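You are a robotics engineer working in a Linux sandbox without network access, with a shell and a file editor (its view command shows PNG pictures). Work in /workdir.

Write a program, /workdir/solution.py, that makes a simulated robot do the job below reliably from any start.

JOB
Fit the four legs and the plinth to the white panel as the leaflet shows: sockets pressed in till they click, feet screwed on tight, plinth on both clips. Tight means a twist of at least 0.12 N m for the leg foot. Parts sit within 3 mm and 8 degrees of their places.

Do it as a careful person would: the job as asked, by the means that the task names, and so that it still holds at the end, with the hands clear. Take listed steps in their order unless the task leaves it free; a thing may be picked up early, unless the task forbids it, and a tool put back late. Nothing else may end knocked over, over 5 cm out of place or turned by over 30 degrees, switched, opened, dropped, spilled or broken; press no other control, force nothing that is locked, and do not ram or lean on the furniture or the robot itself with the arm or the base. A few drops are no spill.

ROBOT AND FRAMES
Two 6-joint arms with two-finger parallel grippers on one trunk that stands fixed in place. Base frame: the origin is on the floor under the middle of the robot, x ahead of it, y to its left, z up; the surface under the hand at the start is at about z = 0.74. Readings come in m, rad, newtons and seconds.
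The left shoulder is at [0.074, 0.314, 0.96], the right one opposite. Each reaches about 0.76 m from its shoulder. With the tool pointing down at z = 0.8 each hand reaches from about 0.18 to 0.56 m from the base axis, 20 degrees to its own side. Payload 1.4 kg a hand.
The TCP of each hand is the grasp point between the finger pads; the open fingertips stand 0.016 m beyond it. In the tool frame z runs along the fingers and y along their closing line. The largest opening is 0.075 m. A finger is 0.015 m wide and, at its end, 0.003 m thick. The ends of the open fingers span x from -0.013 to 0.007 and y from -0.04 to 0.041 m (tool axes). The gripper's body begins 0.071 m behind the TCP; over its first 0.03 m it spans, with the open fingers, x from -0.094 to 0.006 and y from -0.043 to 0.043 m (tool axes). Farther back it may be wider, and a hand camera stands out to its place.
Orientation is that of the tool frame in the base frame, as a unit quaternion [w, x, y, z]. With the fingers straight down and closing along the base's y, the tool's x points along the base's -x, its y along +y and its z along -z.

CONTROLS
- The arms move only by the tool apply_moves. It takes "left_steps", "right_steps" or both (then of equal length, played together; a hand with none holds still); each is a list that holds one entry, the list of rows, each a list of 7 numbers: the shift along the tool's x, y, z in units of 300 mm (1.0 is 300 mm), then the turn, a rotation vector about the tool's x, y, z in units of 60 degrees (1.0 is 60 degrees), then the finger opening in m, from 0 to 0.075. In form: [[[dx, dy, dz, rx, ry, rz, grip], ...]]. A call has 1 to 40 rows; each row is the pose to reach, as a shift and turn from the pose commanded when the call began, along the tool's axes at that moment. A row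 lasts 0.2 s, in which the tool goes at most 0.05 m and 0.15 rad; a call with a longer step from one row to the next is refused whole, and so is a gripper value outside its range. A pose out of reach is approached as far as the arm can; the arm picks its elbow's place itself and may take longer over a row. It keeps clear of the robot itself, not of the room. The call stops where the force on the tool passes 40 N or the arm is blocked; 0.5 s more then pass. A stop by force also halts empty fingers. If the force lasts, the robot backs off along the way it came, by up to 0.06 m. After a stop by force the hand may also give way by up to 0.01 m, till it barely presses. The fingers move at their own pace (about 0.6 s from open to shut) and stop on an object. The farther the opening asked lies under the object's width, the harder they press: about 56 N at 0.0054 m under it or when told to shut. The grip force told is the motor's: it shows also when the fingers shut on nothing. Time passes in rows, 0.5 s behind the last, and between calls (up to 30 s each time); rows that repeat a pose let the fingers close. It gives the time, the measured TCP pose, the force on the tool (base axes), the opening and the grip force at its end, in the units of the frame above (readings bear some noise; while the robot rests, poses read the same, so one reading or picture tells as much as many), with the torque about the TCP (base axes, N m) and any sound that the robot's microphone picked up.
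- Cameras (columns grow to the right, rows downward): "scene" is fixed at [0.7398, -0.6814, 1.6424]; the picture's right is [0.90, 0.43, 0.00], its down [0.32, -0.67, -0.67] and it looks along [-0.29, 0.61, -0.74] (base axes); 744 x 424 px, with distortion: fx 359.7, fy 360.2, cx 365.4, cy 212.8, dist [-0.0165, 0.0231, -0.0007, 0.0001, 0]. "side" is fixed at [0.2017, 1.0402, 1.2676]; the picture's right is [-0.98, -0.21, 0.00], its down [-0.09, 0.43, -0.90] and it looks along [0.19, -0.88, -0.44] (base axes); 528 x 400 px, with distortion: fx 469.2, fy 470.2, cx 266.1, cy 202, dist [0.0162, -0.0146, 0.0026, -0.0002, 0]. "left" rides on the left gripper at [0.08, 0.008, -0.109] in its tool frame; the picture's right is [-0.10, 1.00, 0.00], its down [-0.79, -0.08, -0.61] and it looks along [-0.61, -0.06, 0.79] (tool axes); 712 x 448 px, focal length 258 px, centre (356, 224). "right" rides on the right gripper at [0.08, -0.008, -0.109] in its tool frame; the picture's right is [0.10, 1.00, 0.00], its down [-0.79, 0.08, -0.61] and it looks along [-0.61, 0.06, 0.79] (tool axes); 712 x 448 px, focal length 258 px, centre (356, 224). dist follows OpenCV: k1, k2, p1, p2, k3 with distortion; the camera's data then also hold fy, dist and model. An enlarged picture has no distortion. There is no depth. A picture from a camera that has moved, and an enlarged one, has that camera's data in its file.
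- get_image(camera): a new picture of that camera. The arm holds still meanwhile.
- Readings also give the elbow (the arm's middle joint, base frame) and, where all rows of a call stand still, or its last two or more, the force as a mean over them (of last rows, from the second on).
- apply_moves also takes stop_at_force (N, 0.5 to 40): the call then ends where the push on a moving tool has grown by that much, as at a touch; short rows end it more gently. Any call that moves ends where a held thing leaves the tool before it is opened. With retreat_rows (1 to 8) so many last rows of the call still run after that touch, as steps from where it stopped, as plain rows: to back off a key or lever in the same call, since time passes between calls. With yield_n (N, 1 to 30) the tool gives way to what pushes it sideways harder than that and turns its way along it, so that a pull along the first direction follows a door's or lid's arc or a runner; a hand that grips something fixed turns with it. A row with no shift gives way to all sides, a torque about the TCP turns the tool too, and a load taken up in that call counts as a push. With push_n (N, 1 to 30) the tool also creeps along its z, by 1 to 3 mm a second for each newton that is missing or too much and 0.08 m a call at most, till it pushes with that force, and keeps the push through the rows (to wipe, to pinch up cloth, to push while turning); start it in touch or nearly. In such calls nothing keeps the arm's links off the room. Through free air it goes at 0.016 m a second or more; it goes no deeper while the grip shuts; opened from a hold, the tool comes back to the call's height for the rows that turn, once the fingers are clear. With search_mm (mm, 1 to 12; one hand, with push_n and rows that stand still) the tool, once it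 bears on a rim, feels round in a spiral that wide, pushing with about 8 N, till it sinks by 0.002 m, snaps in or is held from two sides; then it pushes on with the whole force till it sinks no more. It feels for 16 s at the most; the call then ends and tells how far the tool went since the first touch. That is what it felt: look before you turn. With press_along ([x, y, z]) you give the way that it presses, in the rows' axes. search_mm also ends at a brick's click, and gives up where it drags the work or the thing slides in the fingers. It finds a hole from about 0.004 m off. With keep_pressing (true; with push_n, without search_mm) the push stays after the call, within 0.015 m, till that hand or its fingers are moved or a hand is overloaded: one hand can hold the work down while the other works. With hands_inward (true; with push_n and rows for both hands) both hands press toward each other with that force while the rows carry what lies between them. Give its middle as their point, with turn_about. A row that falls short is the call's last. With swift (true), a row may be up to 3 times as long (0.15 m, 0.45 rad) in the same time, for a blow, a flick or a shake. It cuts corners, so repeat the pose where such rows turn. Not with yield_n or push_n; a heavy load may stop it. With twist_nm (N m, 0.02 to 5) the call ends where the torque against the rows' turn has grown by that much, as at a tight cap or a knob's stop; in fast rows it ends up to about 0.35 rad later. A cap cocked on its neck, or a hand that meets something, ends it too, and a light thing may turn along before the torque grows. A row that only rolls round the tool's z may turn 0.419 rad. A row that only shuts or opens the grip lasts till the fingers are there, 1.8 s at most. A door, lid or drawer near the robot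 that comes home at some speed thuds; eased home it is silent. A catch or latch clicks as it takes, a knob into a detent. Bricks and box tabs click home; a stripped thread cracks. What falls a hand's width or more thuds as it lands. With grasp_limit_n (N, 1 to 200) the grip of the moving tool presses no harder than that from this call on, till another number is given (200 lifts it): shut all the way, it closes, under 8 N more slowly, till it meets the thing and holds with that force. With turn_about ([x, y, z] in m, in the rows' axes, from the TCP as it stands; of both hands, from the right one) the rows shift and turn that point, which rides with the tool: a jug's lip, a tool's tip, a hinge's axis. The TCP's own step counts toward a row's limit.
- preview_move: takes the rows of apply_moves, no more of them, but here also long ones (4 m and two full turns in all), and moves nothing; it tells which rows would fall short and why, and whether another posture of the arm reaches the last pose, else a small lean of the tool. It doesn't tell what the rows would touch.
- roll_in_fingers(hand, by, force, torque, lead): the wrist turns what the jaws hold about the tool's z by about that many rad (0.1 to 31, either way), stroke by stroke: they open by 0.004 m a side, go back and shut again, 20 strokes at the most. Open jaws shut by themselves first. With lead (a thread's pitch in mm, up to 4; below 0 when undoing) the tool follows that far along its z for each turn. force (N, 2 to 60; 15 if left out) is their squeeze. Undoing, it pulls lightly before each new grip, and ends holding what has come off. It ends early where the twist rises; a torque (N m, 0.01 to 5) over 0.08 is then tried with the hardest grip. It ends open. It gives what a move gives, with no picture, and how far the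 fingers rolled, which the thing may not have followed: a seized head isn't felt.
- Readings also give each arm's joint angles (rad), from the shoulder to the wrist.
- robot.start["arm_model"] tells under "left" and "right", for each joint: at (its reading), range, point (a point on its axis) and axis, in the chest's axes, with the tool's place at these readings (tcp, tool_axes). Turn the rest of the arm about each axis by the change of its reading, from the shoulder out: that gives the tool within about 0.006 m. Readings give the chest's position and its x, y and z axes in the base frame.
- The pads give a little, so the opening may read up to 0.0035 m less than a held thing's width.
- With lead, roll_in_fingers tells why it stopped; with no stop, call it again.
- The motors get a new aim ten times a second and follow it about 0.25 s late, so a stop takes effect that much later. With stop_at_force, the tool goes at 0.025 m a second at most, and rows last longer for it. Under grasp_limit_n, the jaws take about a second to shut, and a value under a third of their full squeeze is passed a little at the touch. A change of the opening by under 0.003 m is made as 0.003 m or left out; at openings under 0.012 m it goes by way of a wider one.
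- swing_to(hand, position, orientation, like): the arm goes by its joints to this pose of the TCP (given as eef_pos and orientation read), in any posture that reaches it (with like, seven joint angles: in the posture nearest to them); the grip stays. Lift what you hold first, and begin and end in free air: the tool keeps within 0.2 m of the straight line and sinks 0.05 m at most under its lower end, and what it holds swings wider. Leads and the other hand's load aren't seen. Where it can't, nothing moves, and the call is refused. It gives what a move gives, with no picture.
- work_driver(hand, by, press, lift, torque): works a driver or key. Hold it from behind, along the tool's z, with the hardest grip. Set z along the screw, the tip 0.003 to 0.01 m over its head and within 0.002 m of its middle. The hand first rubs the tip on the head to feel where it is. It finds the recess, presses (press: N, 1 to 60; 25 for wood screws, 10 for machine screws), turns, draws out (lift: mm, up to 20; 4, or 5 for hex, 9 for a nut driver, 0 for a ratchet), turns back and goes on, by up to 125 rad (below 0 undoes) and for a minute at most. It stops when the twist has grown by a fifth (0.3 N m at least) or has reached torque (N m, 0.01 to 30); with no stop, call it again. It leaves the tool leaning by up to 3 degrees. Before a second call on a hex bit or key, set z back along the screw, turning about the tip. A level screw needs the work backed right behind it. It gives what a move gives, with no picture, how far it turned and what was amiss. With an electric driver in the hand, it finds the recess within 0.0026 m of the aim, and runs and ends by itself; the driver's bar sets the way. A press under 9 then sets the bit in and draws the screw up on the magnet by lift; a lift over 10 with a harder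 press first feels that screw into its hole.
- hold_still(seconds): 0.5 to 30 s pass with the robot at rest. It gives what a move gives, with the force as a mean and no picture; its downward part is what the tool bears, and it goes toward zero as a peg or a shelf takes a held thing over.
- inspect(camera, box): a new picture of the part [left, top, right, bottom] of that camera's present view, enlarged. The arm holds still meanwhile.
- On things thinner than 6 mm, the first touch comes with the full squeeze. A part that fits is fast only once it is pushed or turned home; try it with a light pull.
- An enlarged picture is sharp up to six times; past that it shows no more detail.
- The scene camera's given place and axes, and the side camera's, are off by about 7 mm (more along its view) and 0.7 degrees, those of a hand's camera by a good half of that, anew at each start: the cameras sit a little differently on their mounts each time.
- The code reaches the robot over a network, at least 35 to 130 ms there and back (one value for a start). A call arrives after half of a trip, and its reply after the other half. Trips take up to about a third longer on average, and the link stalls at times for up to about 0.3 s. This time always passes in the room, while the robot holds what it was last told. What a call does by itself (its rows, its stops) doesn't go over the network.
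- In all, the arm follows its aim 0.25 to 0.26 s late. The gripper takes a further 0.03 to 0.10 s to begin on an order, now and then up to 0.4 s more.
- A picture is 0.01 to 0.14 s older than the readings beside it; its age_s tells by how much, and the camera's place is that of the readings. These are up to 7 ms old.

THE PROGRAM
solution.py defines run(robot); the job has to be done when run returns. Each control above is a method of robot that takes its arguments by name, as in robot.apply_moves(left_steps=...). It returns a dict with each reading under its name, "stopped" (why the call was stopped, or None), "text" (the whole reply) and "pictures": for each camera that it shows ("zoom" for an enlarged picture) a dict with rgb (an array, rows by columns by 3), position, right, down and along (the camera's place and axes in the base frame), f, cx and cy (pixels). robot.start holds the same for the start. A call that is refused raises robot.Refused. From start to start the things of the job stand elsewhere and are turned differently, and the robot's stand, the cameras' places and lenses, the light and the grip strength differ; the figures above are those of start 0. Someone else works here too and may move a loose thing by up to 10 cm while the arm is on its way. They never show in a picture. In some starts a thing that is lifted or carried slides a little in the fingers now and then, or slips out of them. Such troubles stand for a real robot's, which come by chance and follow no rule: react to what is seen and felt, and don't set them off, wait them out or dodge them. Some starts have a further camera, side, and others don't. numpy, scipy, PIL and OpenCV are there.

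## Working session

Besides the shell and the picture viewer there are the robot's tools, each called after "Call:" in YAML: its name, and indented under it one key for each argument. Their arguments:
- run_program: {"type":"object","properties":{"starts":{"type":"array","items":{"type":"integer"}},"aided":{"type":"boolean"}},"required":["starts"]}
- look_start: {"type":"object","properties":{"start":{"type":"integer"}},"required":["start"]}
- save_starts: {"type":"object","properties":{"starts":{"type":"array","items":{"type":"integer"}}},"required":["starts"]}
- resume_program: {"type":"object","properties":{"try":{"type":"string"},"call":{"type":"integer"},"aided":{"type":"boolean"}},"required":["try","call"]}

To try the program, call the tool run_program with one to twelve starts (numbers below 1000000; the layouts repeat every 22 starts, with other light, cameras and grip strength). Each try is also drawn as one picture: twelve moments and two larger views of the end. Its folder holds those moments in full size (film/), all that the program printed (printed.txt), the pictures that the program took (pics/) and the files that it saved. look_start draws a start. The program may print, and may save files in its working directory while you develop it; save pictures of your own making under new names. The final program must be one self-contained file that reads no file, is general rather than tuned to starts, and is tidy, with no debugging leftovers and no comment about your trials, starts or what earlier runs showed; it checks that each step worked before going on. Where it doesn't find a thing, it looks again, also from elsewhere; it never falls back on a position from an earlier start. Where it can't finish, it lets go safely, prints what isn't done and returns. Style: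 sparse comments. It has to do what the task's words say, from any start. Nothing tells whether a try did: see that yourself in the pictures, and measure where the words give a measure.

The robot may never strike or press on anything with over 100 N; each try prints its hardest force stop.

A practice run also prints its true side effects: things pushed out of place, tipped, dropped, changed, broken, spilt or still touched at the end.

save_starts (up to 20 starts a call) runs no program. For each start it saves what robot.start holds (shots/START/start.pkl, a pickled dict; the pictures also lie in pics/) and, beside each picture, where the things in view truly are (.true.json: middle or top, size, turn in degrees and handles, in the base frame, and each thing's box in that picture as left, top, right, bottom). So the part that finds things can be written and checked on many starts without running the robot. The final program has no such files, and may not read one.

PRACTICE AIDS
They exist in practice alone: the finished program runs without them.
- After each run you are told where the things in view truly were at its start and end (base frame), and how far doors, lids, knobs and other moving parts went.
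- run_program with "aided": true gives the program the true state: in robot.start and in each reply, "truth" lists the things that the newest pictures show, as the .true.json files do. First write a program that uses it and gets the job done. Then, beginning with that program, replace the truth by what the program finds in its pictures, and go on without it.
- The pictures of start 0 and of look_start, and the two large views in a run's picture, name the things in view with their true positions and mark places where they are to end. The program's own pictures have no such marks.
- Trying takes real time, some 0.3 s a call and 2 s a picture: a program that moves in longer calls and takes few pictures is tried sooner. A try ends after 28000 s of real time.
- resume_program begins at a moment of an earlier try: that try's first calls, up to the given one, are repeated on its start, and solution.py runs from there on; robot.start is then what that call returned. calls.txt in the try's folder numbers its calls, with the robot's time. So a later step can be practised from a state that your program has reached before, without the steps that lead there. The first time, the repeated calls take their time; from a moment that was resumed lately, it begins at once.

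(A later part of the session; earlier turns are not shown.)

```bash
cd /workdir/dev; cat p3_vision.py p5_room.py
```

```text
# ---------------------------------------------------------------- pictures and model fitting

class View:
    """A picture, its camera's pose, and the bodies of the robot that hide a part of it."""

    def __init__(self, picture, T, hidden=()):
        self.rgb, self.T, self.hidden = np.asarray(picture["rgb"]), T, list(hidden)
        self.f, self.centre = picture["f"], np.array([picture["cx"], picture["cy"]]) - PIXEL_ORIGIN
        self.size = np.array(self.rgb.shape[1::-1])
        rows = cv2.blur(np.float32(self.rgb), (1, 3))[::5]
        self.grain = np.median(norm(rows[:, 3:] - rows[:, :-3])) + 0.1

    @property
    def eye(self):
        return self.T[:3, 3]

    def covered(self, bodies):
        """The pixels in which the bodies lie."""
        mask = np.zeros(self.rgb.shape[:2], np.uint8)
        for body in bodies:
            for solid in body.solids:
                pixels, depth = self.project(apply(body.T, solid.skin(10 * MM)))
                if (depth > 0.01).sum() > 2:
                    cv2.fillConvexPoly(mask, cv2.convexHull(np.int32(8 * pixels[depth > 0.01])), 1, shift=3)
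        return mask

    def uncovered(self, bodies=()):
        return 1 - cv2.dilate(self.covered(self.hidden + list(bodies)), np.ones((5, 5), np.uint8))

    def from_above(self, image, grid):
        """The image's values on a level grid of points; zero where the picture doesn't show them."""
        corner = np.array([grid[0, 1] - grid[0, 0], grid[1, 0] - grid[0, 0], grid[0, 0] - self.eye])
        lens = np.array([[self.f, 0, self.centre[0]], [0, self.f, self.centre[1]], [0, 0, 1]])
        values = cv2.warpPerspective(image, lens @ (corner @ self.T[:3, :3]).T, grid.shape[1::-1],
                                     flags=cv2.INTER_NEAREST | cv2.WARP_INVERSE_MAP)
        x, y, z = grid[:, :1, 0] - self.eye[0], grid[:1, :, 1] - self.eye[1], grid[0, 0, 2] - self.eye[2]
        ahead = x * self.T[0, 2] + y * self.T[1, 2] + z * self.T[2, 2]
        values[(ahead < 0.03) | (x * x + y * y + z * z > 0.65 ** 2)] = 0
        return values

    def project(self, points):
        p = (np.asarray(points) - self.eye) @ self.T[:3, :3]
        return self.centre + self.f * p[..., :2] / np.maximum(p[..., 2:], 1e-3), p[..., 2]

    def rays(self, pixels):
        return unit(np.c_[(pixels - self.centre) / self.f, np.ones(len(pixels))]) @ self.T[:3, :3].T

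    def inside(self, pixels, border=1):
        return ((pixels >= border) & (pixels < self.size - 1 - border)).all(-1)

    def shows(self, points, others=()):
        """Which points lie in the picture with nothing in front of them."""
        pixels, depth = self.project(points)
        front = trace(self.eye, unit(points - self.eye), self.hidden + list(others))[0]
        return self.inside(pixels) & (depth > 0.02) & (front > norm(points - self.eye))


PIXEL_ORIGIN = 0.5
# Colour steps that may show either way round: for a dark part, and for a light one in the shade of the hand.
FAINT, SHADED = 0.8, 1.3


def trace(eye, rays, bodies):
    """For each ray the distance to the first body, that body's number and its expected colour."""
    depth, owner, colour = np.full(len(rays), np.inf), np.full(len(rays), -1), np.tile(WOOD, (len(rays), 1))
    for k, body in enumerate(bodies):
        to = body.middle - eye
        near = np.flatnonzero((to @ to - np.maximum(rays @ to, 0) ** 2) < body.radius ** 2 * 1.1)
        if not len(near):
            continue
        R = body.T[:3, :3]
        o, d = (eye - body.T[:3, 3]) @ R, rays[near] @ R
        for solid in body.solids:
            t, normal, light = solid.hit(o, d)
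            first = t < depth[near]
            if first.any():
                up = np.clip(normal[first] @ R[2], -0.2, 1)[:, None]
                i = near[first]
                depth[i], owner[i] = t[first], k
                colour[i] = (solid.side + up * (solid.colour - solid.side)) * light[first, None]
    return depth, owner, colour


def expected_edges(body, view, others, step, bold, vague=0.0):
    """The body's edge points that should show: places, pixels, normals, colour steps, and which lie on its outline.

    Steps smaller than vague are not trusted: they are given as zero, which stands for any step.
    """
    local_eye = apply(inv(body.T), view.eye)
    points, tangents = (np.vstack(v) for v in zip(*(s.edges(local_eye, step) for s in body.solids)))
    points, tangents = apply(body.T, points), tangents @ body.T[:3, :3].T
    pixels, depth = view.project(points)
    keep = view.inside(pixels, 4) & (depth > 0.03)
    points, tangents, pixels, depth = points[keep], tangents[keep], pixels[keep], depth[keep]
    normals = unit(view.project(points + 1e-5 * tangents)[0] - pixels)[:, ::-1] * [1, -1]
    aside = normals * (0.12 * MM * view.f / depth)[:, None]
    bodies = [body] + list(others) + view.hidden
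    far, owner, colour = trace(view.eye, view.rays(np.vstack([pixels - aside, pixels + aside])), bodies)
    far, owner, colour = far.reshape(2, -1), owner.reshape(2, -1), colour.reshape(2, -1, 3)
    behind = far - norm(points - view.eye)
    change = np.log(colour[1] + 10) - np.log(colour[0] + 10)
    faint = (norm(change) < vague) & ((norm(change) > 0.3) | (behind.max(0) > 0.008))
    change[faint] = 0
    keep = (owner == 0).any(0) & (behind > -MM).any(0) & (owner <= len(others)).all(0)
    keep = np.flatnonzero(keep & (faint | (norm(change) > (0.8 if bold else 0.3))))
    cell = 0.5 * step * view.f / norm(body.middle - view.eye)
    keep = keep[np.unique(np.floor(pixels[keep] / cell) @ [1, 1e4], return_index=True)[1]]
    return points[keep], pixels[keep], normals[keep], change[keep], owner[:, keep].any(0)


def find_edges(view, pixels, normals, change, reach):
    """How far along its normal each expected edge lies in the picture, and how plain it is there."""
    pitch = max(0.5, reach / 20)
    s = np.arange(-int(reach / pitch) - 5, int(reach / pitch) + 6) * pitch
    along = normals[:, ::-1] * [1, -1]
    profile = 0
    for side in (-1.0, 0.0, 1.0):
        at = ((pixels + side * along)[:, None] + s[:, None] * normals[:, None]).astype(np.float32)
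        profile = profile + cv2.remap(view.rgb, at, None, cv2.INTER_LINEAR, borderMode=cv2.BORDER_REPLICATE) / 3.0
    level, faint = np.log(profile + 10), ~change.any(1, keepdims=True)
    steps = level[:, 6:] - level[:, :-6]
    rise = np.where(faint, norm(steps), (steps * unit(change)[:, None]).sum(2)) / np.where(faint, 0.7, norm(change)[:, None])
    peak = (rise[:, 1:-1] >= rise[:, :-2]) & (rise[:, 1:-1] >= rise[:, 2:])
    real = np.clip(norm(profile[:, 7:-1] - profile[:, 1:-7]) / view.grain - 2.2, 0, 1)
    merit = np.minimum(rise[:, 1:-1], 0.5) * peak * real * (1 - 0.5 * (s[4:-4] / s[-4]) ** 2)
    best, rows = merit.argmax(1), np.arange(len(pixels))
    level = (profile * unit(np.where(faint, steps[rows, best + 1], change))[:, None]).sum(2)
    slope = (level[:, 2:] - level[:, :-2])[rows[:, None], best[:, None] + np.arange(7)]
    weight = np.maximum(slope - 0.5 * slope.max(1, keepdims=True), 0) + 1e-9
    offset = s[best + 4] + (weight * np.arange(-3, 4)).sum(1) / weight.sum(1) * pitch
    return offset, merit[rows, best]


def refine(body, views, doubt, others=(), reaches=(6, 3, 1.5, 1), play=0.01, step=2.5 * MM, vague=0.0):
    """Fits the body's pose to its edges in the views, each of which may be off by about play (mm).

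    doubt is the spread of the pose that the body has now (mm and degrees, world axes) or its 6 x 6 information.
    Returns the share of the expected edges that were found in place, their number and the fit's information.
    """
    prior, views, n = body.T.copy(), [copy.copy(view) for view in views], 2 * len(views)
    if np.ndim(doubt) == 1:
        doubt = np.diag((np.array(doubt) * np.repeat([MM, DEG], 3)) ** -2.0)
    doubt = block_diag(doubt, np.eye(n) / (play * MM) ** 2)
    found, count, information, slid = 0.0, 0, np.zeros((6, 6)), np.zeros(n)
    sizes = [view.f / norm(body.middle - view.eye) for view in views]
    for reach in reaches:
        rows = []
        for k, view in enumerate(views):
            points, pixels, normals, change, _ = expected_edges(body, view, others, step, reach > 4, vague)
            if len(points):
                p = (points - view.eye) @ view.T[:3, :3]
                scale = view.f / p[:, 2]
                miss, merit = find_edges(view, pixels, normals, change, max(2.0, reach * MM * np.median(scale)))
                across = np.c_[normals, -(normals * p[:, :2]).sum(1) / p[:, 2]] * scale[:, None] @ view.T[:3, :3].T
                J = np.c_[across, np.cross(points - body.T[:3, 3], across), normals * sizes[k] @ np.eye(2, n, 2 * k)]
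                rows.append((J, miss, merit > 0.1, scale, (norm(change) > 0.8) | ~change.any(1)))
        if not rows:
            continue
        J, miss, plain, scale, strong = (np.concatenate(v) for v in zip(*rows))
        noise = 0.3 + 0.12 * MM * scale
        d, pull = np.zeros(6 + n), doubt @ np.r_[gap(body.T, prior), -slid]
        for soft in (1.0, 0.7, 0.45, 0.3, 0.2, 0.2):
            width = np.maximum(noise * 1.5, soft * reach * MM * scale)
            weight = plain / (1 + ((miss - J @ d) / width) ** 2) ** 2 / (noise + width / 3) ** 2 / 4
            information = J.T @ (J * weight[:, None])
            d = np.linalg.solve(information + doubt, J.T @ (weight * miss) + pull)
        body.T, slid = nudged(body.T, d[:3], d[3:6]), slid + d[6:]
        for view, size, shift in zip(views, sizes, d[6:].reshape(-1, 2)):
            view.centre = view.centre + size * shift
        agree = plain & (abs(miss - J @ d) < 2.2 * noise)
        count, weight = int(agree.sum()), np.where(strong, 1, 0.15)
        found = agree @ weight / weight.sum()
    return found, count, information[:6, :6]


def support(body, view, others, vague):
    """How well the picture bears out the body's edges; an outline that is missing counts most against it."""
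    points, pixels, normals, change, outline = expected_edges(body, view, others, 1.5 * MM, False, vague)
    if not len(points):
        return 0.0
    scale = view.f / view.project(points)[1]
    miss, merit = find_edges(view, pixels, normals, change, max(2.0, 0.5 * MM * np.median(scale)))
    hit = np.minimum(merit / 0.4, 1) * np.clip(2 - abs(miss) / (0.45 + 0.18 * MM * scale), 0, 1)
    return (hit - (1 - hit) * np.where(outline, 2, 0.3)).sum()


def hinged(body, frame, spreads):
    """Information on the body's pose from spreads (mm, degrees) along and about a frame's axes."""
    lever = block_diag(frame[:3, :3].T, frame[:3, :3].T)
    lever[:3, 3:] = frame[:3, :3].T @ np.cross(frame[:3, 3] - body.T[:3, 3], np.eye(3))
    return lever.T @ np.diag((np.array(spreads) * np.repeat([MM, DEG], 3)) ** -2.0) @ lever


# ---------------------------------------------------------------- keeping clear

FIXTURES = [Body("robot", pose(), [box((-100, 159), (-424, 424), (700, 909))]),
            *(Body("robot", pose(), [Round(880, 1030, 62, BLACK, at=(60, y))]) for y in (300, -300)),
            Body("wall", pose(), [box((850, 1000), (-900, 900), (700, 1500))])]
UNSEEN = Body("unseen", pose(), [box((200, 800), (-750, 750), (740, 900))])
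PALM = [(x * MM, y * MM, -68 * MM) for x in range(-77, 0, 17) for y in range(-30, 31, 20)]
HAND_POINTS = np.vstack([solid.skin(16 * MM) for solid in HOUSING + CAMERA_ARM] + [PALM])
FINGER_POINTS = np.vstack([solid.skin(9 * MM) for solid in fingers(0.002)[::2]])


def arm_cloud(arm, q, width):
    """Points and their radii that cover the hand and the links behind it, for joint angles q (n, 6)."""
    T, places, axes = arm.frames(q)
    hand = np.vstack([FINGER_POINTS, HAND_POINTS]) @ T[:, :3, :3].transpose(0, 2, 1) + T[:, None, :3, 3]
    hand[:, :len(FINGER_POINTS)] += np.sign(FINGER_POINTS[:, 1:2]) * (T[:, :3, 1] * np.c_[width / 2 - MM])[:, None]
    motor = places[:, 4] + 0.045 * axes[:, 4]
    links = [places[:, 4], motor, (motor + places[:, 3]) / 2]
    links += [places[:, 3] + t * (places[:, 2] - places[:, 3]) for t in (0, 0.15, 0.3, 0.5, 0.75, 1)]
    radii = np.r_[np.zeros(hand.shape[1]), np.full(len(links), 0.042)]
    return np.concatenate([hand, np.stack(links, 1)], 1), radii


def clearance(points, radii, bodies, enough=0.04, table=True):
    """For each set of points (n, m, 3), the least distance to the table and the bodies."""
    radii, flat = np.broadcast_to(radii, points.shape[:2]).ravel(), points.reshape(-1, 3)
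    columns, least = flat.T.copy(), np.minimum(flat[:, 2] - TABLE * table - radii, enough)
    for body in bodies:
        corners = apply(body.T, body.points)
        low, high = corners.min(0) - enough, corners.max(0) + enough
        near = np.flatnonzero((columns[1] + radii > low[1]) & (columns[1] - radii < high[1]))
        for k in (2, 0):
            near = near[(columns[k, near] + radii[near] > low[k]) & (columns[k, near] - radii[near] < high[k])]
        if len(near):
            least[near] = np.minimum(least[near], body.distance(flat[near]) - radii[near])
    return least.reshape(points.shape[:2]).min(1)


def carried(arm, q, part, hold):
    T = arm.truly(q) @ hold
    return part.points @ T[:, :3, :3].transpose(0, 2, 1) + T[:, None, :3, 3]


def as_obstacle(arm, q, width):
    points, radii = arm_cloud(arm, q[None], width)
    links = [Body("link", pose(p)) for p in points[0][radii > 0]]
    return links + [Body("hand", arm.truly(q), fingers(width) + HOUSING + CAMERA_ARM)]


def climb(arm, q, room):
    """Small steps from the joint angles q toward height and room."""
    path, steps = [q], unit(np.random.default_rng(0).normal(size=(70, 6))) * [0.025, 0.025, 0.04, 0.06, 0.06, 0.08]
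    while len(path) < 22:
        near = path[-1] + steps
        near = near[(slack(near) > min(slack(path[-1]), 0.02)) & (arm.bend(near) > min(arm.bend(path[-1]), 0.4))]
        free = room(near)
        worth = arm.truly(near)[:, 2, 3] + 0.025 * np.log(np.clip(free, 0, 0.03) + 0.003) + 10 * np.minimum(free, 0)
        path.append(near[worth.argmax()])
    return path[::3]


def route(arm, goal, bodies):
    """A way to the joint angles that keeps clear of the bodies, rising from the shoulder where need be."""

    def room(q):
        # The wrist has to stay ahead of the shoulder's axis as well.
        ahead = chain(0 * Z, q * [0, 1, 1, 1, 1, 1])[1][:, 4, 0] - 0.04
        free = np.minimum(clearance(*arm_cloud(arm, q, arm.width), bodies), ahead)
        if arm.held:
            free = np.minimum(free, clearance(carried(arm, q, arm.held, arm.hold), 0.0, bodies))
        return free

    def raised(q, by):
        return np.maximum(q - by * np.array([0, 1, -0.25 * (by > 0.5), 0, 0, 0]), np.minimum(LOW, q))

    def paths():
        yield from arches([arm.q], [goal])
        if best[0] < -0.008:
            out, into = climb(arm, arm.q, room), climb(arm, goal, room)[::-1]
            for ends in ((out, [goal]), ([arm.q], into), (out, into)):
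                yield from arches(*ends)

    def arches(out, into):
        for up, down in sorted(itertools.product((0, 0.12, 0.25, 0.45, 0.7), repeat=2), key=sum):
            yield [*out, raised(out[-1], up), raised(into[0], down), *into]

    ends = np.array([arm.q, goal])
    tight, spots = room(ends), arm.truly(ends)[:, :3, 3]
    best = (-np.inf,)
    for path in paths():
        q = np.vstack([np.linspace(a, b, int(abs(b - a).max() / 0.05) + 2) for a, b in zip(path, path[1:])])
        away = norm(arm.truly(q)[:, None, :3, 3] - spots)
        wanted = np.minimum(0.03, (np.minimum(tight, 0.03) - 0.003 + 0.15 * away).min(1))
        free = room(q)
        best = max(best, ((free - wanted).min(), path[1:], free.min()), key=lambda way: way[0])
        if best[0] >= 0:
            break
    log("route %.4f %.4f" % (best[0], best[2]), len(best[1])) if best[0] < -0.005 or len(best[1]) > 3 else 0
    if best[0] < -0.015 and best[2] < min(tight.min() - 0.002, 0.006):
        raise Trouble(f"the {arm.side} arm finds no free way")
    return best[1]


def viewpoint(arm, target, heading, tilt, distance, aside=0.0):
    """Joint angles from which the camera sees the target, clear of the fingers."""
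    R = pointing(heading, tilt)
    ray = arm.mount[:3, :3] @ unit(np.array([aside, -0.42, 1]))
    return arm.joints(pose(target - R @ (arm.mount[:3, 3] + ray * distance), R))


def bearing(arm, point):
    return np.arctan2(point[1] - arm.base[1], point[0] - arm.base[0])


def lookout(arm, target, aside, tilt, distance, bodies):
    """The viewpoint nearest to the one asked for that the arm can take with room to spare."""
    for more, farther in sorted(itertools.product(range(0, 50, 5), (0, 0.03, 0.06, 0.1, -0.04)),
                                key=lambda change: change[0] + 400 * abs(change[1])):
        q = viewpoint(arm, target, bearing(arm, target) + aside * DEG, (tilt + more) * DEG, distance + farther)
        if slack(q) > 0.06 and arm.bend(q) > 0.3 and clearance(*arm_cloud(arm, q[None], arm.width), bodies)[0] > 0.025:
            return q
    return None
```

```bash
cd /workdir/dev; cat p4_arm.py
```

```text
# ---------------------------------------------------------------- one arm

# For each joint: the lead that beats its friction, its play (rad), and the flex that the readings miss (rad per N m).
FRICTION = np.array([3, 13, 13, 8, 8, 7]) * 1e-3
PLAY = np.array([2.4, 1.2, 0.6, 0.3, 0.8, 0.7]) * 1e-3
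FLEX = np.array([0, 1, 1.5, 6.5, 22, 0]) * 1e-3
# Spread of the other reading errors: joint zeros, shift of the tool, tilt of the shoulder, camera shift and turn.
READING_ERRORS = np.array([20, 20, 20, 60, 50, 50, 30, 30, 10, 6, 8, 4, 4, 4, 10, 10, 10]) * 1e-3
SHOULDER_TILT = -0.02
WIDEST, FULL_GRIP = 0.075, 200


def camera_pose(picture):
    axes = np.array([picture["right"], picture["down"], picture["along"]]).T
    return pose(picture["position"], Rotation.from_matrix(axes).as_matrix())


class Arm:
    """Moves one arm in true room coordinates and takes pictures with its camera."""

    def __init__(self, robot, side):
        self.robot, self.side, self.sign = robot, side, 1 if side == "left" else -1
        self.base = np.array([0.06, 0.3 * self.sign, 0.96])
        self.errors, self.sightings = np.zeros(len(READING_ERRORS)), []
        self.q, self.way, self.aim, self.urge = None, np.zeros(6), None, np.zeros(6)
        self.lag = {1: FRICTION.copy(), -1: -FRICTION}
        self.held, self.hold, self.grip, self.limit = None, pose(), WIDEST, FULL_GRIP
        self.span, self.way_out, self.load, self.borne = 0.0, (), 0.0, np.zeros(6)
        self.note(robot.start)
        self.lens = robot.get_image(camera=side)["pictures"][side]
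        camera, tool = camera_pose(self.lens), chain(self.base, self.q)[0]
        self.mount = pose([0.08, 0.008 * self.sign, -0.1095], (inv(tool) @ camera)[:3, :3])
        self.skew = (tool @ self.mount)[:3, 3] - camera[:3, 3]

    def note(self, reply):
        self.reply, self.width = reply, reply[self.side + "_gripper_width"]
        self.force, self.twist = np.array(reply[self.side + "_contact_force"]), reply[self.side + "_torque"][2]
        R = Rotation.from_quat(np.roll(reply[self.side + "_orientation"], -1)).as_matrix()
        q = np.delete(reply[self.side + "_joint angles"], 2) - np.array([0, 0, 1, 1, 1, 0]) * np.pi / 2
        self.arrive(q * [-self.sign, 1, 1, 1, self.sign, self.sign], pose(reply[self.side + "_eef_pos"], R), 0.4, 0.8)

    def arrive(self, q, T, q_spread, turn_spread):
        """Takes note of the joint angles that best agree with q and the tool pose T (spreads in mrad)."""
        tool, places, axes = chain(self.base, q)
        weights = q_spread / np.repeat([0.1, turn_spread], 3)
        J = weights[:, None] * jacobian(tool, places, axes)
        q = q + np.linalg.solve(J.T @ J + np.eye(6), J.T @ (weights * gap(tool, T)))
        if self.q is not None:
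            self.way = np.clip(self.way + (q - self.q) / PLAY, -1, 1)
        self.q = q

    # The true hand differs from the readings; a few pictures of the panel tell how.

    def shoulder(self, errors):
        return pose(self.base, turn([errors[9], errors[10] + SHOULDER_TILT, 0]))

    def misread(self, q, errors):
        """What the readings q miss: by zeros and flex, and by the shift of the tool, which grows as the elbow straightens."""
        frames = chain(0 * Z, q)
        J = jacobian(*frames)
        shift = np.broadcast_to(np.r_[errors[6:9], 0, 0, 0], q.shape)[..., None]
        shift = J.swapaxes(-1, -2) @ np.linalg.solve(J @ J.swapaxes(-1, -2) + 1e-4 * np.eye(6), shift)
        return errors[:6] + FLEX * own_weight(*frames), shift[..., 0]

    def frames(self, q, errors=None):
        """The true tool poses, joint places and joint axes."""
        errors = self.errors if errors is None else errors
        (T, places, axes), shoulder = chain(0 * Z, q + sum(self.misread(q, errors))), self.shoulder(errors)
        return shoulder @ T, apply(shoulder, places), axes @ shoulder[:3, :3].T

    def truly(self, q, errors=None):
        return self.frames(q, errors)[0]

    def joints(self, T):
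        """The readings at which the tool truly is at the poses T; NaN out of reach."""
        every = joints_for(0 * Z, inv(self.shoulder(self.errors)) @ T).reshape(-1, 6)
        near = slack(every) > -0.4
        q = goal = every[near]
        for _ in range(3):
            plain, shift = self.misread(q, self.errors)
            wanted, k = (goal - plain)[:, 2] - STRAIGHT, shift[:, 2] * (q[:, 2] - STRAIGHT)
            bend = (wanted + np.sqrt(np.maximum(wanted ** 2 - 4 * k, 0))) / 2
            q = goal - plain - shift + np.outer(shift[:, 2] - k / np.maximum(bend, 0.05), FOLDING)
        every[near], every[~near] = np.where((wanted ** 2 > 4 * k)[:, None], q, np.nan), np.nan
        return every.reshape(T.shape[:-2] + (6,))

    def bend(self, q):
        """How far the elbow is from the end of the arm's true reach."""
        bend, shift = q[..., 2] - STRAIGHT, self.errors[6] * np.cos(q[..., 0]) + self.errors[7] * np.sin(q[..., 0])
        return bend - abs(shift) / 0.129 / np.maximum(bend, 0.05)

    def true_mount(self, errors=None):
        errors = self.errors if errors is None else errors
        return nudged(self.mount, errors[11:14], errors[14:17])

    @property
    def links(self):
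        """The joint angles with the play of the gears and the flex under the load."""
        return self.q - PLAY * self.way - FLEX * self.borne / (FLEX + 1 / STIFFNESS)

    @property
    def T(self):
        return self.truly(self.links)

    def calibrate(self, panel, movable):
        """Fits the reading errors to the sightings of the panel, and its place too if it is movable."""
        q, seen, root = (np.array(v) for v in zip(*self.sightings))
        # Straight ahead of the shoulder and near the table, the tool's place is read about right.
        ahead = pose(self.base + [0.24, 0, -0.16], DOWN)
        q = np.vstack([q, joints_for(self.base, ahead)])

        def placed(x):
            return nudged(panel.T, x[-3:] * [1, 1, 0], Z * x[-1]) if movable else panel.T

        def misses(x):
            errors = x[:-3] * READING_ERRORS
            T, P = self.truly(q, errors), placed(x)
            found = T[:-1] @ self.true_mount(errors) @ seen
            miss = np.c_[found[:, :3, 3] - P[:3, 3], turn_of(found[:, :3, :3] @ P[:3, :3].T)]
            miss = (root @ miss[..., None]).ravel()
            return np.r_[miss / (1 + miss ** 2 / 9) ** 0.25, x, (T[-1] - ahead)[:3, 3] / (2 * MM)]

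        x = least_squares(misses, np.r_[self.errors / READING_ERRORS, 0, 0, 0], method="lm").x
        self.errors, panel.T = x[:-3] * READING_ERRORS, placed(x)

    # Pictures.

    def own_bodies(self, T):
        return [Body("hand", T, fingers(self.width, 1.5)), Body("hand", T, HOUSING)]

    def look(self, points=None):
        """A picture from the hand, enlarged round the points if some are given."""
        if points is None:
            picture = self.robot.get_image(camera=self.side)["pictures"][self.side]
        else:
            whole = View(self.lens, self.T @ self.true_mount())
            pixels = whole.project(points)[0]
            low, high = np.clip([pixels.min(0), pixels.max(0)], 0, whole.size)
            half = whole.size * np.clip(((high - low) / whole.size).max(), 1 / 6, 1) / 2
            middle = np.clip((low + high) / 2, half, whole.size - half)
            frame = [int(round(v)) for v in (*(middle - half), *(middle + half))]
            picture = self.robot.inspect(camera=self.side, box=frame)["pictures"]["zoom"]
        self.arrive(self.q, nudged(camera_pose(picture), self.skew) @ inv(self.mount), 2, 0.2)
        view = View(picture, self.T @ self.true_mount(), self.own_bodies(self.T))
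        view.q, view.width = self.links, self.width
        return view

    # Motion.

    def call(self, name, **arguments):
        try:
            self.note(getattr(self.robot, name)(**arguments))
        except self.robot.Refused as refusal:
            raise Refusal(f"{name} was refused: {refusal}") from None
        if self.held and any(line.startswith("heard") and "snap" in line for line in self.reply["text"].splitlines()):
            self.held.clicked = True
        stopped = self.reply["stopped"] or ("fell short" if " short" in self.reply["text"] else "")
        if stopped:
            self.aim = None
        if "left the tool" in stopped:
            self.held, self.load, self.borne = None, 0.0, np.zeros(6)
            raise Slipped("a part slipped out of the fingers")
        return stopped

    def take_aim(self):
        """Commands an absolute pose, so that the rows that follow start from a known one."""
        aim = self.q + self.borne if self.aim is None else self.aim
        T = chain(self.base, aim)[0]
        with contextlib.suppress(Refusal):
            self.call("swing_to", hand=self.side, position=T[:3, 3].tolist(), like=self.reply[self.side + "_joint angles"],
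                      orientation=np.roll(Rotation.from_matrix(T[:3, :3]).as_quat(), 1).tolist())
        self.aim = aim

    def command(self, aims, grip=None, **options):
        """Sends one row for each set of joint angles; tells why the arm stopped early, if it did."""
        if self.aim is None:
            self.take_aim()
        self.grip = self.grip if grip is None else grip
        aims = np.array(aims)
        for step in np.diff([self.aim, *aims], axis=0):
            self.urge = np.where(abs(step) > 0.0005, np.sign(step), self.urge)
        while len(aims):
            steps = inv(chain(self.base, self.aim)[0]) @ chain(self.base, aims[:40])[0]
            turns = turn_of(steps)
            n = max(1, int(np.cumprod(norm(turns) < 1.5).sum()))
            rows = np.c_[steps[:n, :3, 3] / 0.3, turns[:n] / (60 * DEG), np.full(n, self.grip)]
            stopped = self.call("apply_moves", **{self.side + "_steps": [rows.tolist()]}, **options)
            if stopped:
                return stopped
            self.aim, aims = aims[n - 1], aims[n:]
        return ""

    def paced(self, path, speed):
        """Rows along a path of joint angles that start and end gently."""
        path = np.array(path)
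        dense = np.vstack([np.linspace(a, b, 12, endpoint=False) for a, b in zip(path, path[1:])] + [path[-1:]])
        T = chain(self.base, dense)[0]
        shifts = norm(np.diff(T[:, :3, 3], axis=0))
        turns = norm(turn_of(T[1:, :3, :3] @ T[:-1, :3, :3].transpose(0, 2, 1)))
        length = np.r_[0, np.cumsum(np.maximum(shifts / 0.042, turns / 0.125) / speed + 1e-9)]
        n = int(np.ceil(length[-1] + 0.8)) if length[-1] > 0.5 else 1
        strides = np.r_[0.6, np.ones(n - 2), 0.6] if n > 1 else np.ones(1)
        at = np.cumsum(strides) / strides.sum() * length[-1]
        return np.array([np.interp(at, length, joint) for joint in dense.T]).T

    def friction(self, way):
        """How far the command leads joints that move this way."""
        return np.where(way > 0, self.lag[1], self.lag[-1]) + 0.1 * abs(self.borne) * way

    def follow(self, path, speed=1.0, grip=None, push=None):
        """Leads the joints along a path, with the command far enough ahead to beat their friction.

        With push, the tip pushes with that force on the way, and eases off at the end.
        """
        if self.aim is None:
            self.take_aim()
        start, stuck, way = self.q, self.links, self.way
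        aims, lead = [self.aim], self.aim - stuck - PLAY * way - self.borne
        for q in self.paced([stuck, *path], speed * 0.9):
            moves = abs(q - stuck) > 0.002
            way, stuck = np.where(moves, np.sign(q - stuck), way), np.where(moves, q, stuck)
            lead = np.where(moves, self.friction(way), lead)
            aim = stuck + PLAY * way + lead
            aims.append(aim + self.strain(q, 0 * Z if push is None else push))
        self.borne = self.strain(stuck, 0 * Z)
        if push is not None:
            aims.append(aim + self.borne)
        self.send(aims[1:], grip)
        if not self.load and not (self.held and self.held.fitted):
            for sign, lag in self.lag.items():
                lag += ((way == sign) & (sign * (self.q - start) > 0.05)) * 0.2 * np.clip(
                    self.aim - self.q - lag, -0.008, 0.008)

    def split(self, aims):
        """Rows from the present command through the aims, short enough to be accepted."""
        rows = []
        for a, b in zip([self.aim, *aims], aims):
            step = gap(*chain(self.base, [a, b])[0])
            rows += list(np.linspace(a, b, int(max(norm(step[:3]) / 0.047, norm(step[3:]) / 0.135)) + 2)[1:])
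        return rows

    def send(self, aims, grip=None):
        if stopped := self.command(self.split(aims), grip):
            raise Trouble(f"the {self.side} arm was stopped: {stopped}")

    def line(self, T, start=None):
        """Joint angles along the straight way to T."""
        start = self.T if start is None else start
        n = int(norm(gap(start, T) * np.repeat([1, 0.2], 3)) / 0.02) + 1
        return self.joints(np.array([between(start, T, (i + 1) / n) for i in range(n)]))

    def glide(self, T, speed=0.5, push=None):
        path = self.line(T)
        if slack(path).min() < -0.06:
            raise Trouble("a pose is out of reach")
        self.follow(path, speed, push=push)

    def inch(self, step):
        """Moves the joints by small steps; for those that turn back, the command first crosses most of the friction."""
        if self.aim is None:
            self.take_aim()
        way = np.sign(step) * (abs(step) > 0.0012)
        across = np.where(way == self.urge, 0.05, 0.7) * (self.friction(way) - self.friction(-way))
        self.send(np.linspace(self.aim, self.aim + step * abs(way) + across + PLAY * (way - self.way) * abs(way), 3)[1:])

    def correct(self, T, within, tries=3):
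        """Takes out what friction has left of the way to T, till the miss along each of its axes is within bounds."""
        for _ in range(tries):
            miss, step = gap(self.T, T), self.joints(T) - self.links
            log("  correct", (miss * 1e3).round(1), (step * 1e3).round(1))
            if (abs(miss[:3] @ T[:3, :3]) < within).all() and norm(miss[3:]) < 8 * np.max(within) or not abs(step).max() < 0.15:
                break
            self.inch(step)

    def work_fingers(self, grip, limit=FULL_GRIP):
        if self.aim is None:
            self.take_aim()
        options, self.limit = {} if limit == self.limit else {"grasp_limit_n": limit}, limit
        self.command([self.aim] * 2, grip, **options)

    # Fine work with the end of the held part.

    @property
    def tip(self):
        return (self.T @ self.hold)[:3, 3]

    def rates(self, q=None):
        """How the tip shifts and turns with each joint."""
        T, places, axes = self.frames(self.q if q is None else q)
        return jacobian(T @ self.hold, places, axes)

    def strain(self, q, force):
        """How far the command must lead each joint to carry the load and push with the force."""
        J = self.rates(q)[:3]
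        return force @ J / STIFFNESS + self.load * J[2] * (FLEX + 1 / STIFFNESS)

    def weigh(self):
        """Corrects the load by how far the joints hang behind their command."""
        rate = self.rates()[2] / STIFFNESS
        behind = self.aim - self.q - self.friction(self.urge)
        self.load = np.clip(rate @ behind / (rate @ rate), 2, 10)
        self.borne = self.strain(self.q, 0 * Z)
        log("weigh %.2f" % self.load, ((behind - rate * self.load) * 1e3).round(1), self.urge)

    def unload(self):
        """Hands the load over to what the part stands on."""
        borne, self.load, self.borne = self.borne, 0.0, np.zeros(6)
        self.send(np.linspace(self.aim, self.aim - borne, 5)[1:])

    def trim(self, T, axes=()):
        """Turns the joints whose steps are the finest, till the shoulder alone would lower the tip onto T.

        The held part is also set straight about the given axes of T.
        """
        rows = block_diag(np.eye(3), 0.1 * T[:3, list(axes)].T)
        free = [1, 3, 4, 0, 5][:len(rows)]
        for _ in range(7):
            J, miss, step = rows @ self.rates(), rows @ gap(self.T @ self.hold, T), np.zeros(6)
            left = miss - J[:, 1] * miss[2] / J[2, 1]
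            log("trim", left * 1e3, miss[2] * 1e3)
            if norm(left) < (0.5 + 0.15 * len(axes)) * MM:
                break
            step[free] = np.linalg.solve(J[:, free], miss)
            self.inch(np.clip(step, -0.05, 0.05) * (np.arange(6) != 1))

    def lower(self, level, pushes=0):
        """Brings the tip to the level by the shoulder alone; each of the pushes adds about a newton if it stays short."""
        shoulder = np.eye(6)[1] / self.rates()[2, 1]
        self.follow([self.links + shoulder * (level - self.tip[2])], 0.2)
        for _ in range(pushes):
            if self.tip[2] > level + 0.003:
                self.inch(-0.003 * shoulder)

    def rise(self, by):
        """Lifts the tip straight up as far as the arm reaches well, and the rest of the way from the shoulder."""
        level, path = self.tip[2] + by, self.line(nudged(self.T, by * Z))
        good = np.cumprod((slack(path) > -0.06) & (self.bend(path) > 0.15)) > 0
        if good.any():
            self.follow(path[good], 0.2)
        if not good.all():
            self.lower(level)

    def bear(self, T, force, rows=3):
        """Commands the held part to T, and so much farther that its tip pushes with the force; tells of a stop."""
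        if self.aim is None:
            self.take_aim()
        goal = self.joints(T @ inv(self.hold))
        lead = self.strain(self.q, force)
        step = goal - self.links + lead - self.strain(self.q, 0 * Z)
        aim = goal + PLAY * self.way + lead + (abs(step) > 0.002) * self.friction(np.sign(step)) * [1, 1, 1, 0.5, 0.5, 0.5]
        if slack(aim) < -0.15:
            raise Trouble("the arm can't press there")
        self.borne = self.strain(self.q, 0 * Z)
        return self.command(self.split(np.linspace(self.aim, aim, rows + 1)[1:]))

    def ease(self):
        """Stops pushing."""
        if self.aim is not None:
            self.command(self.split(np.linspace(self.aim, self.links + PLAY * self.way + self.borne, 4)[1:]))
```

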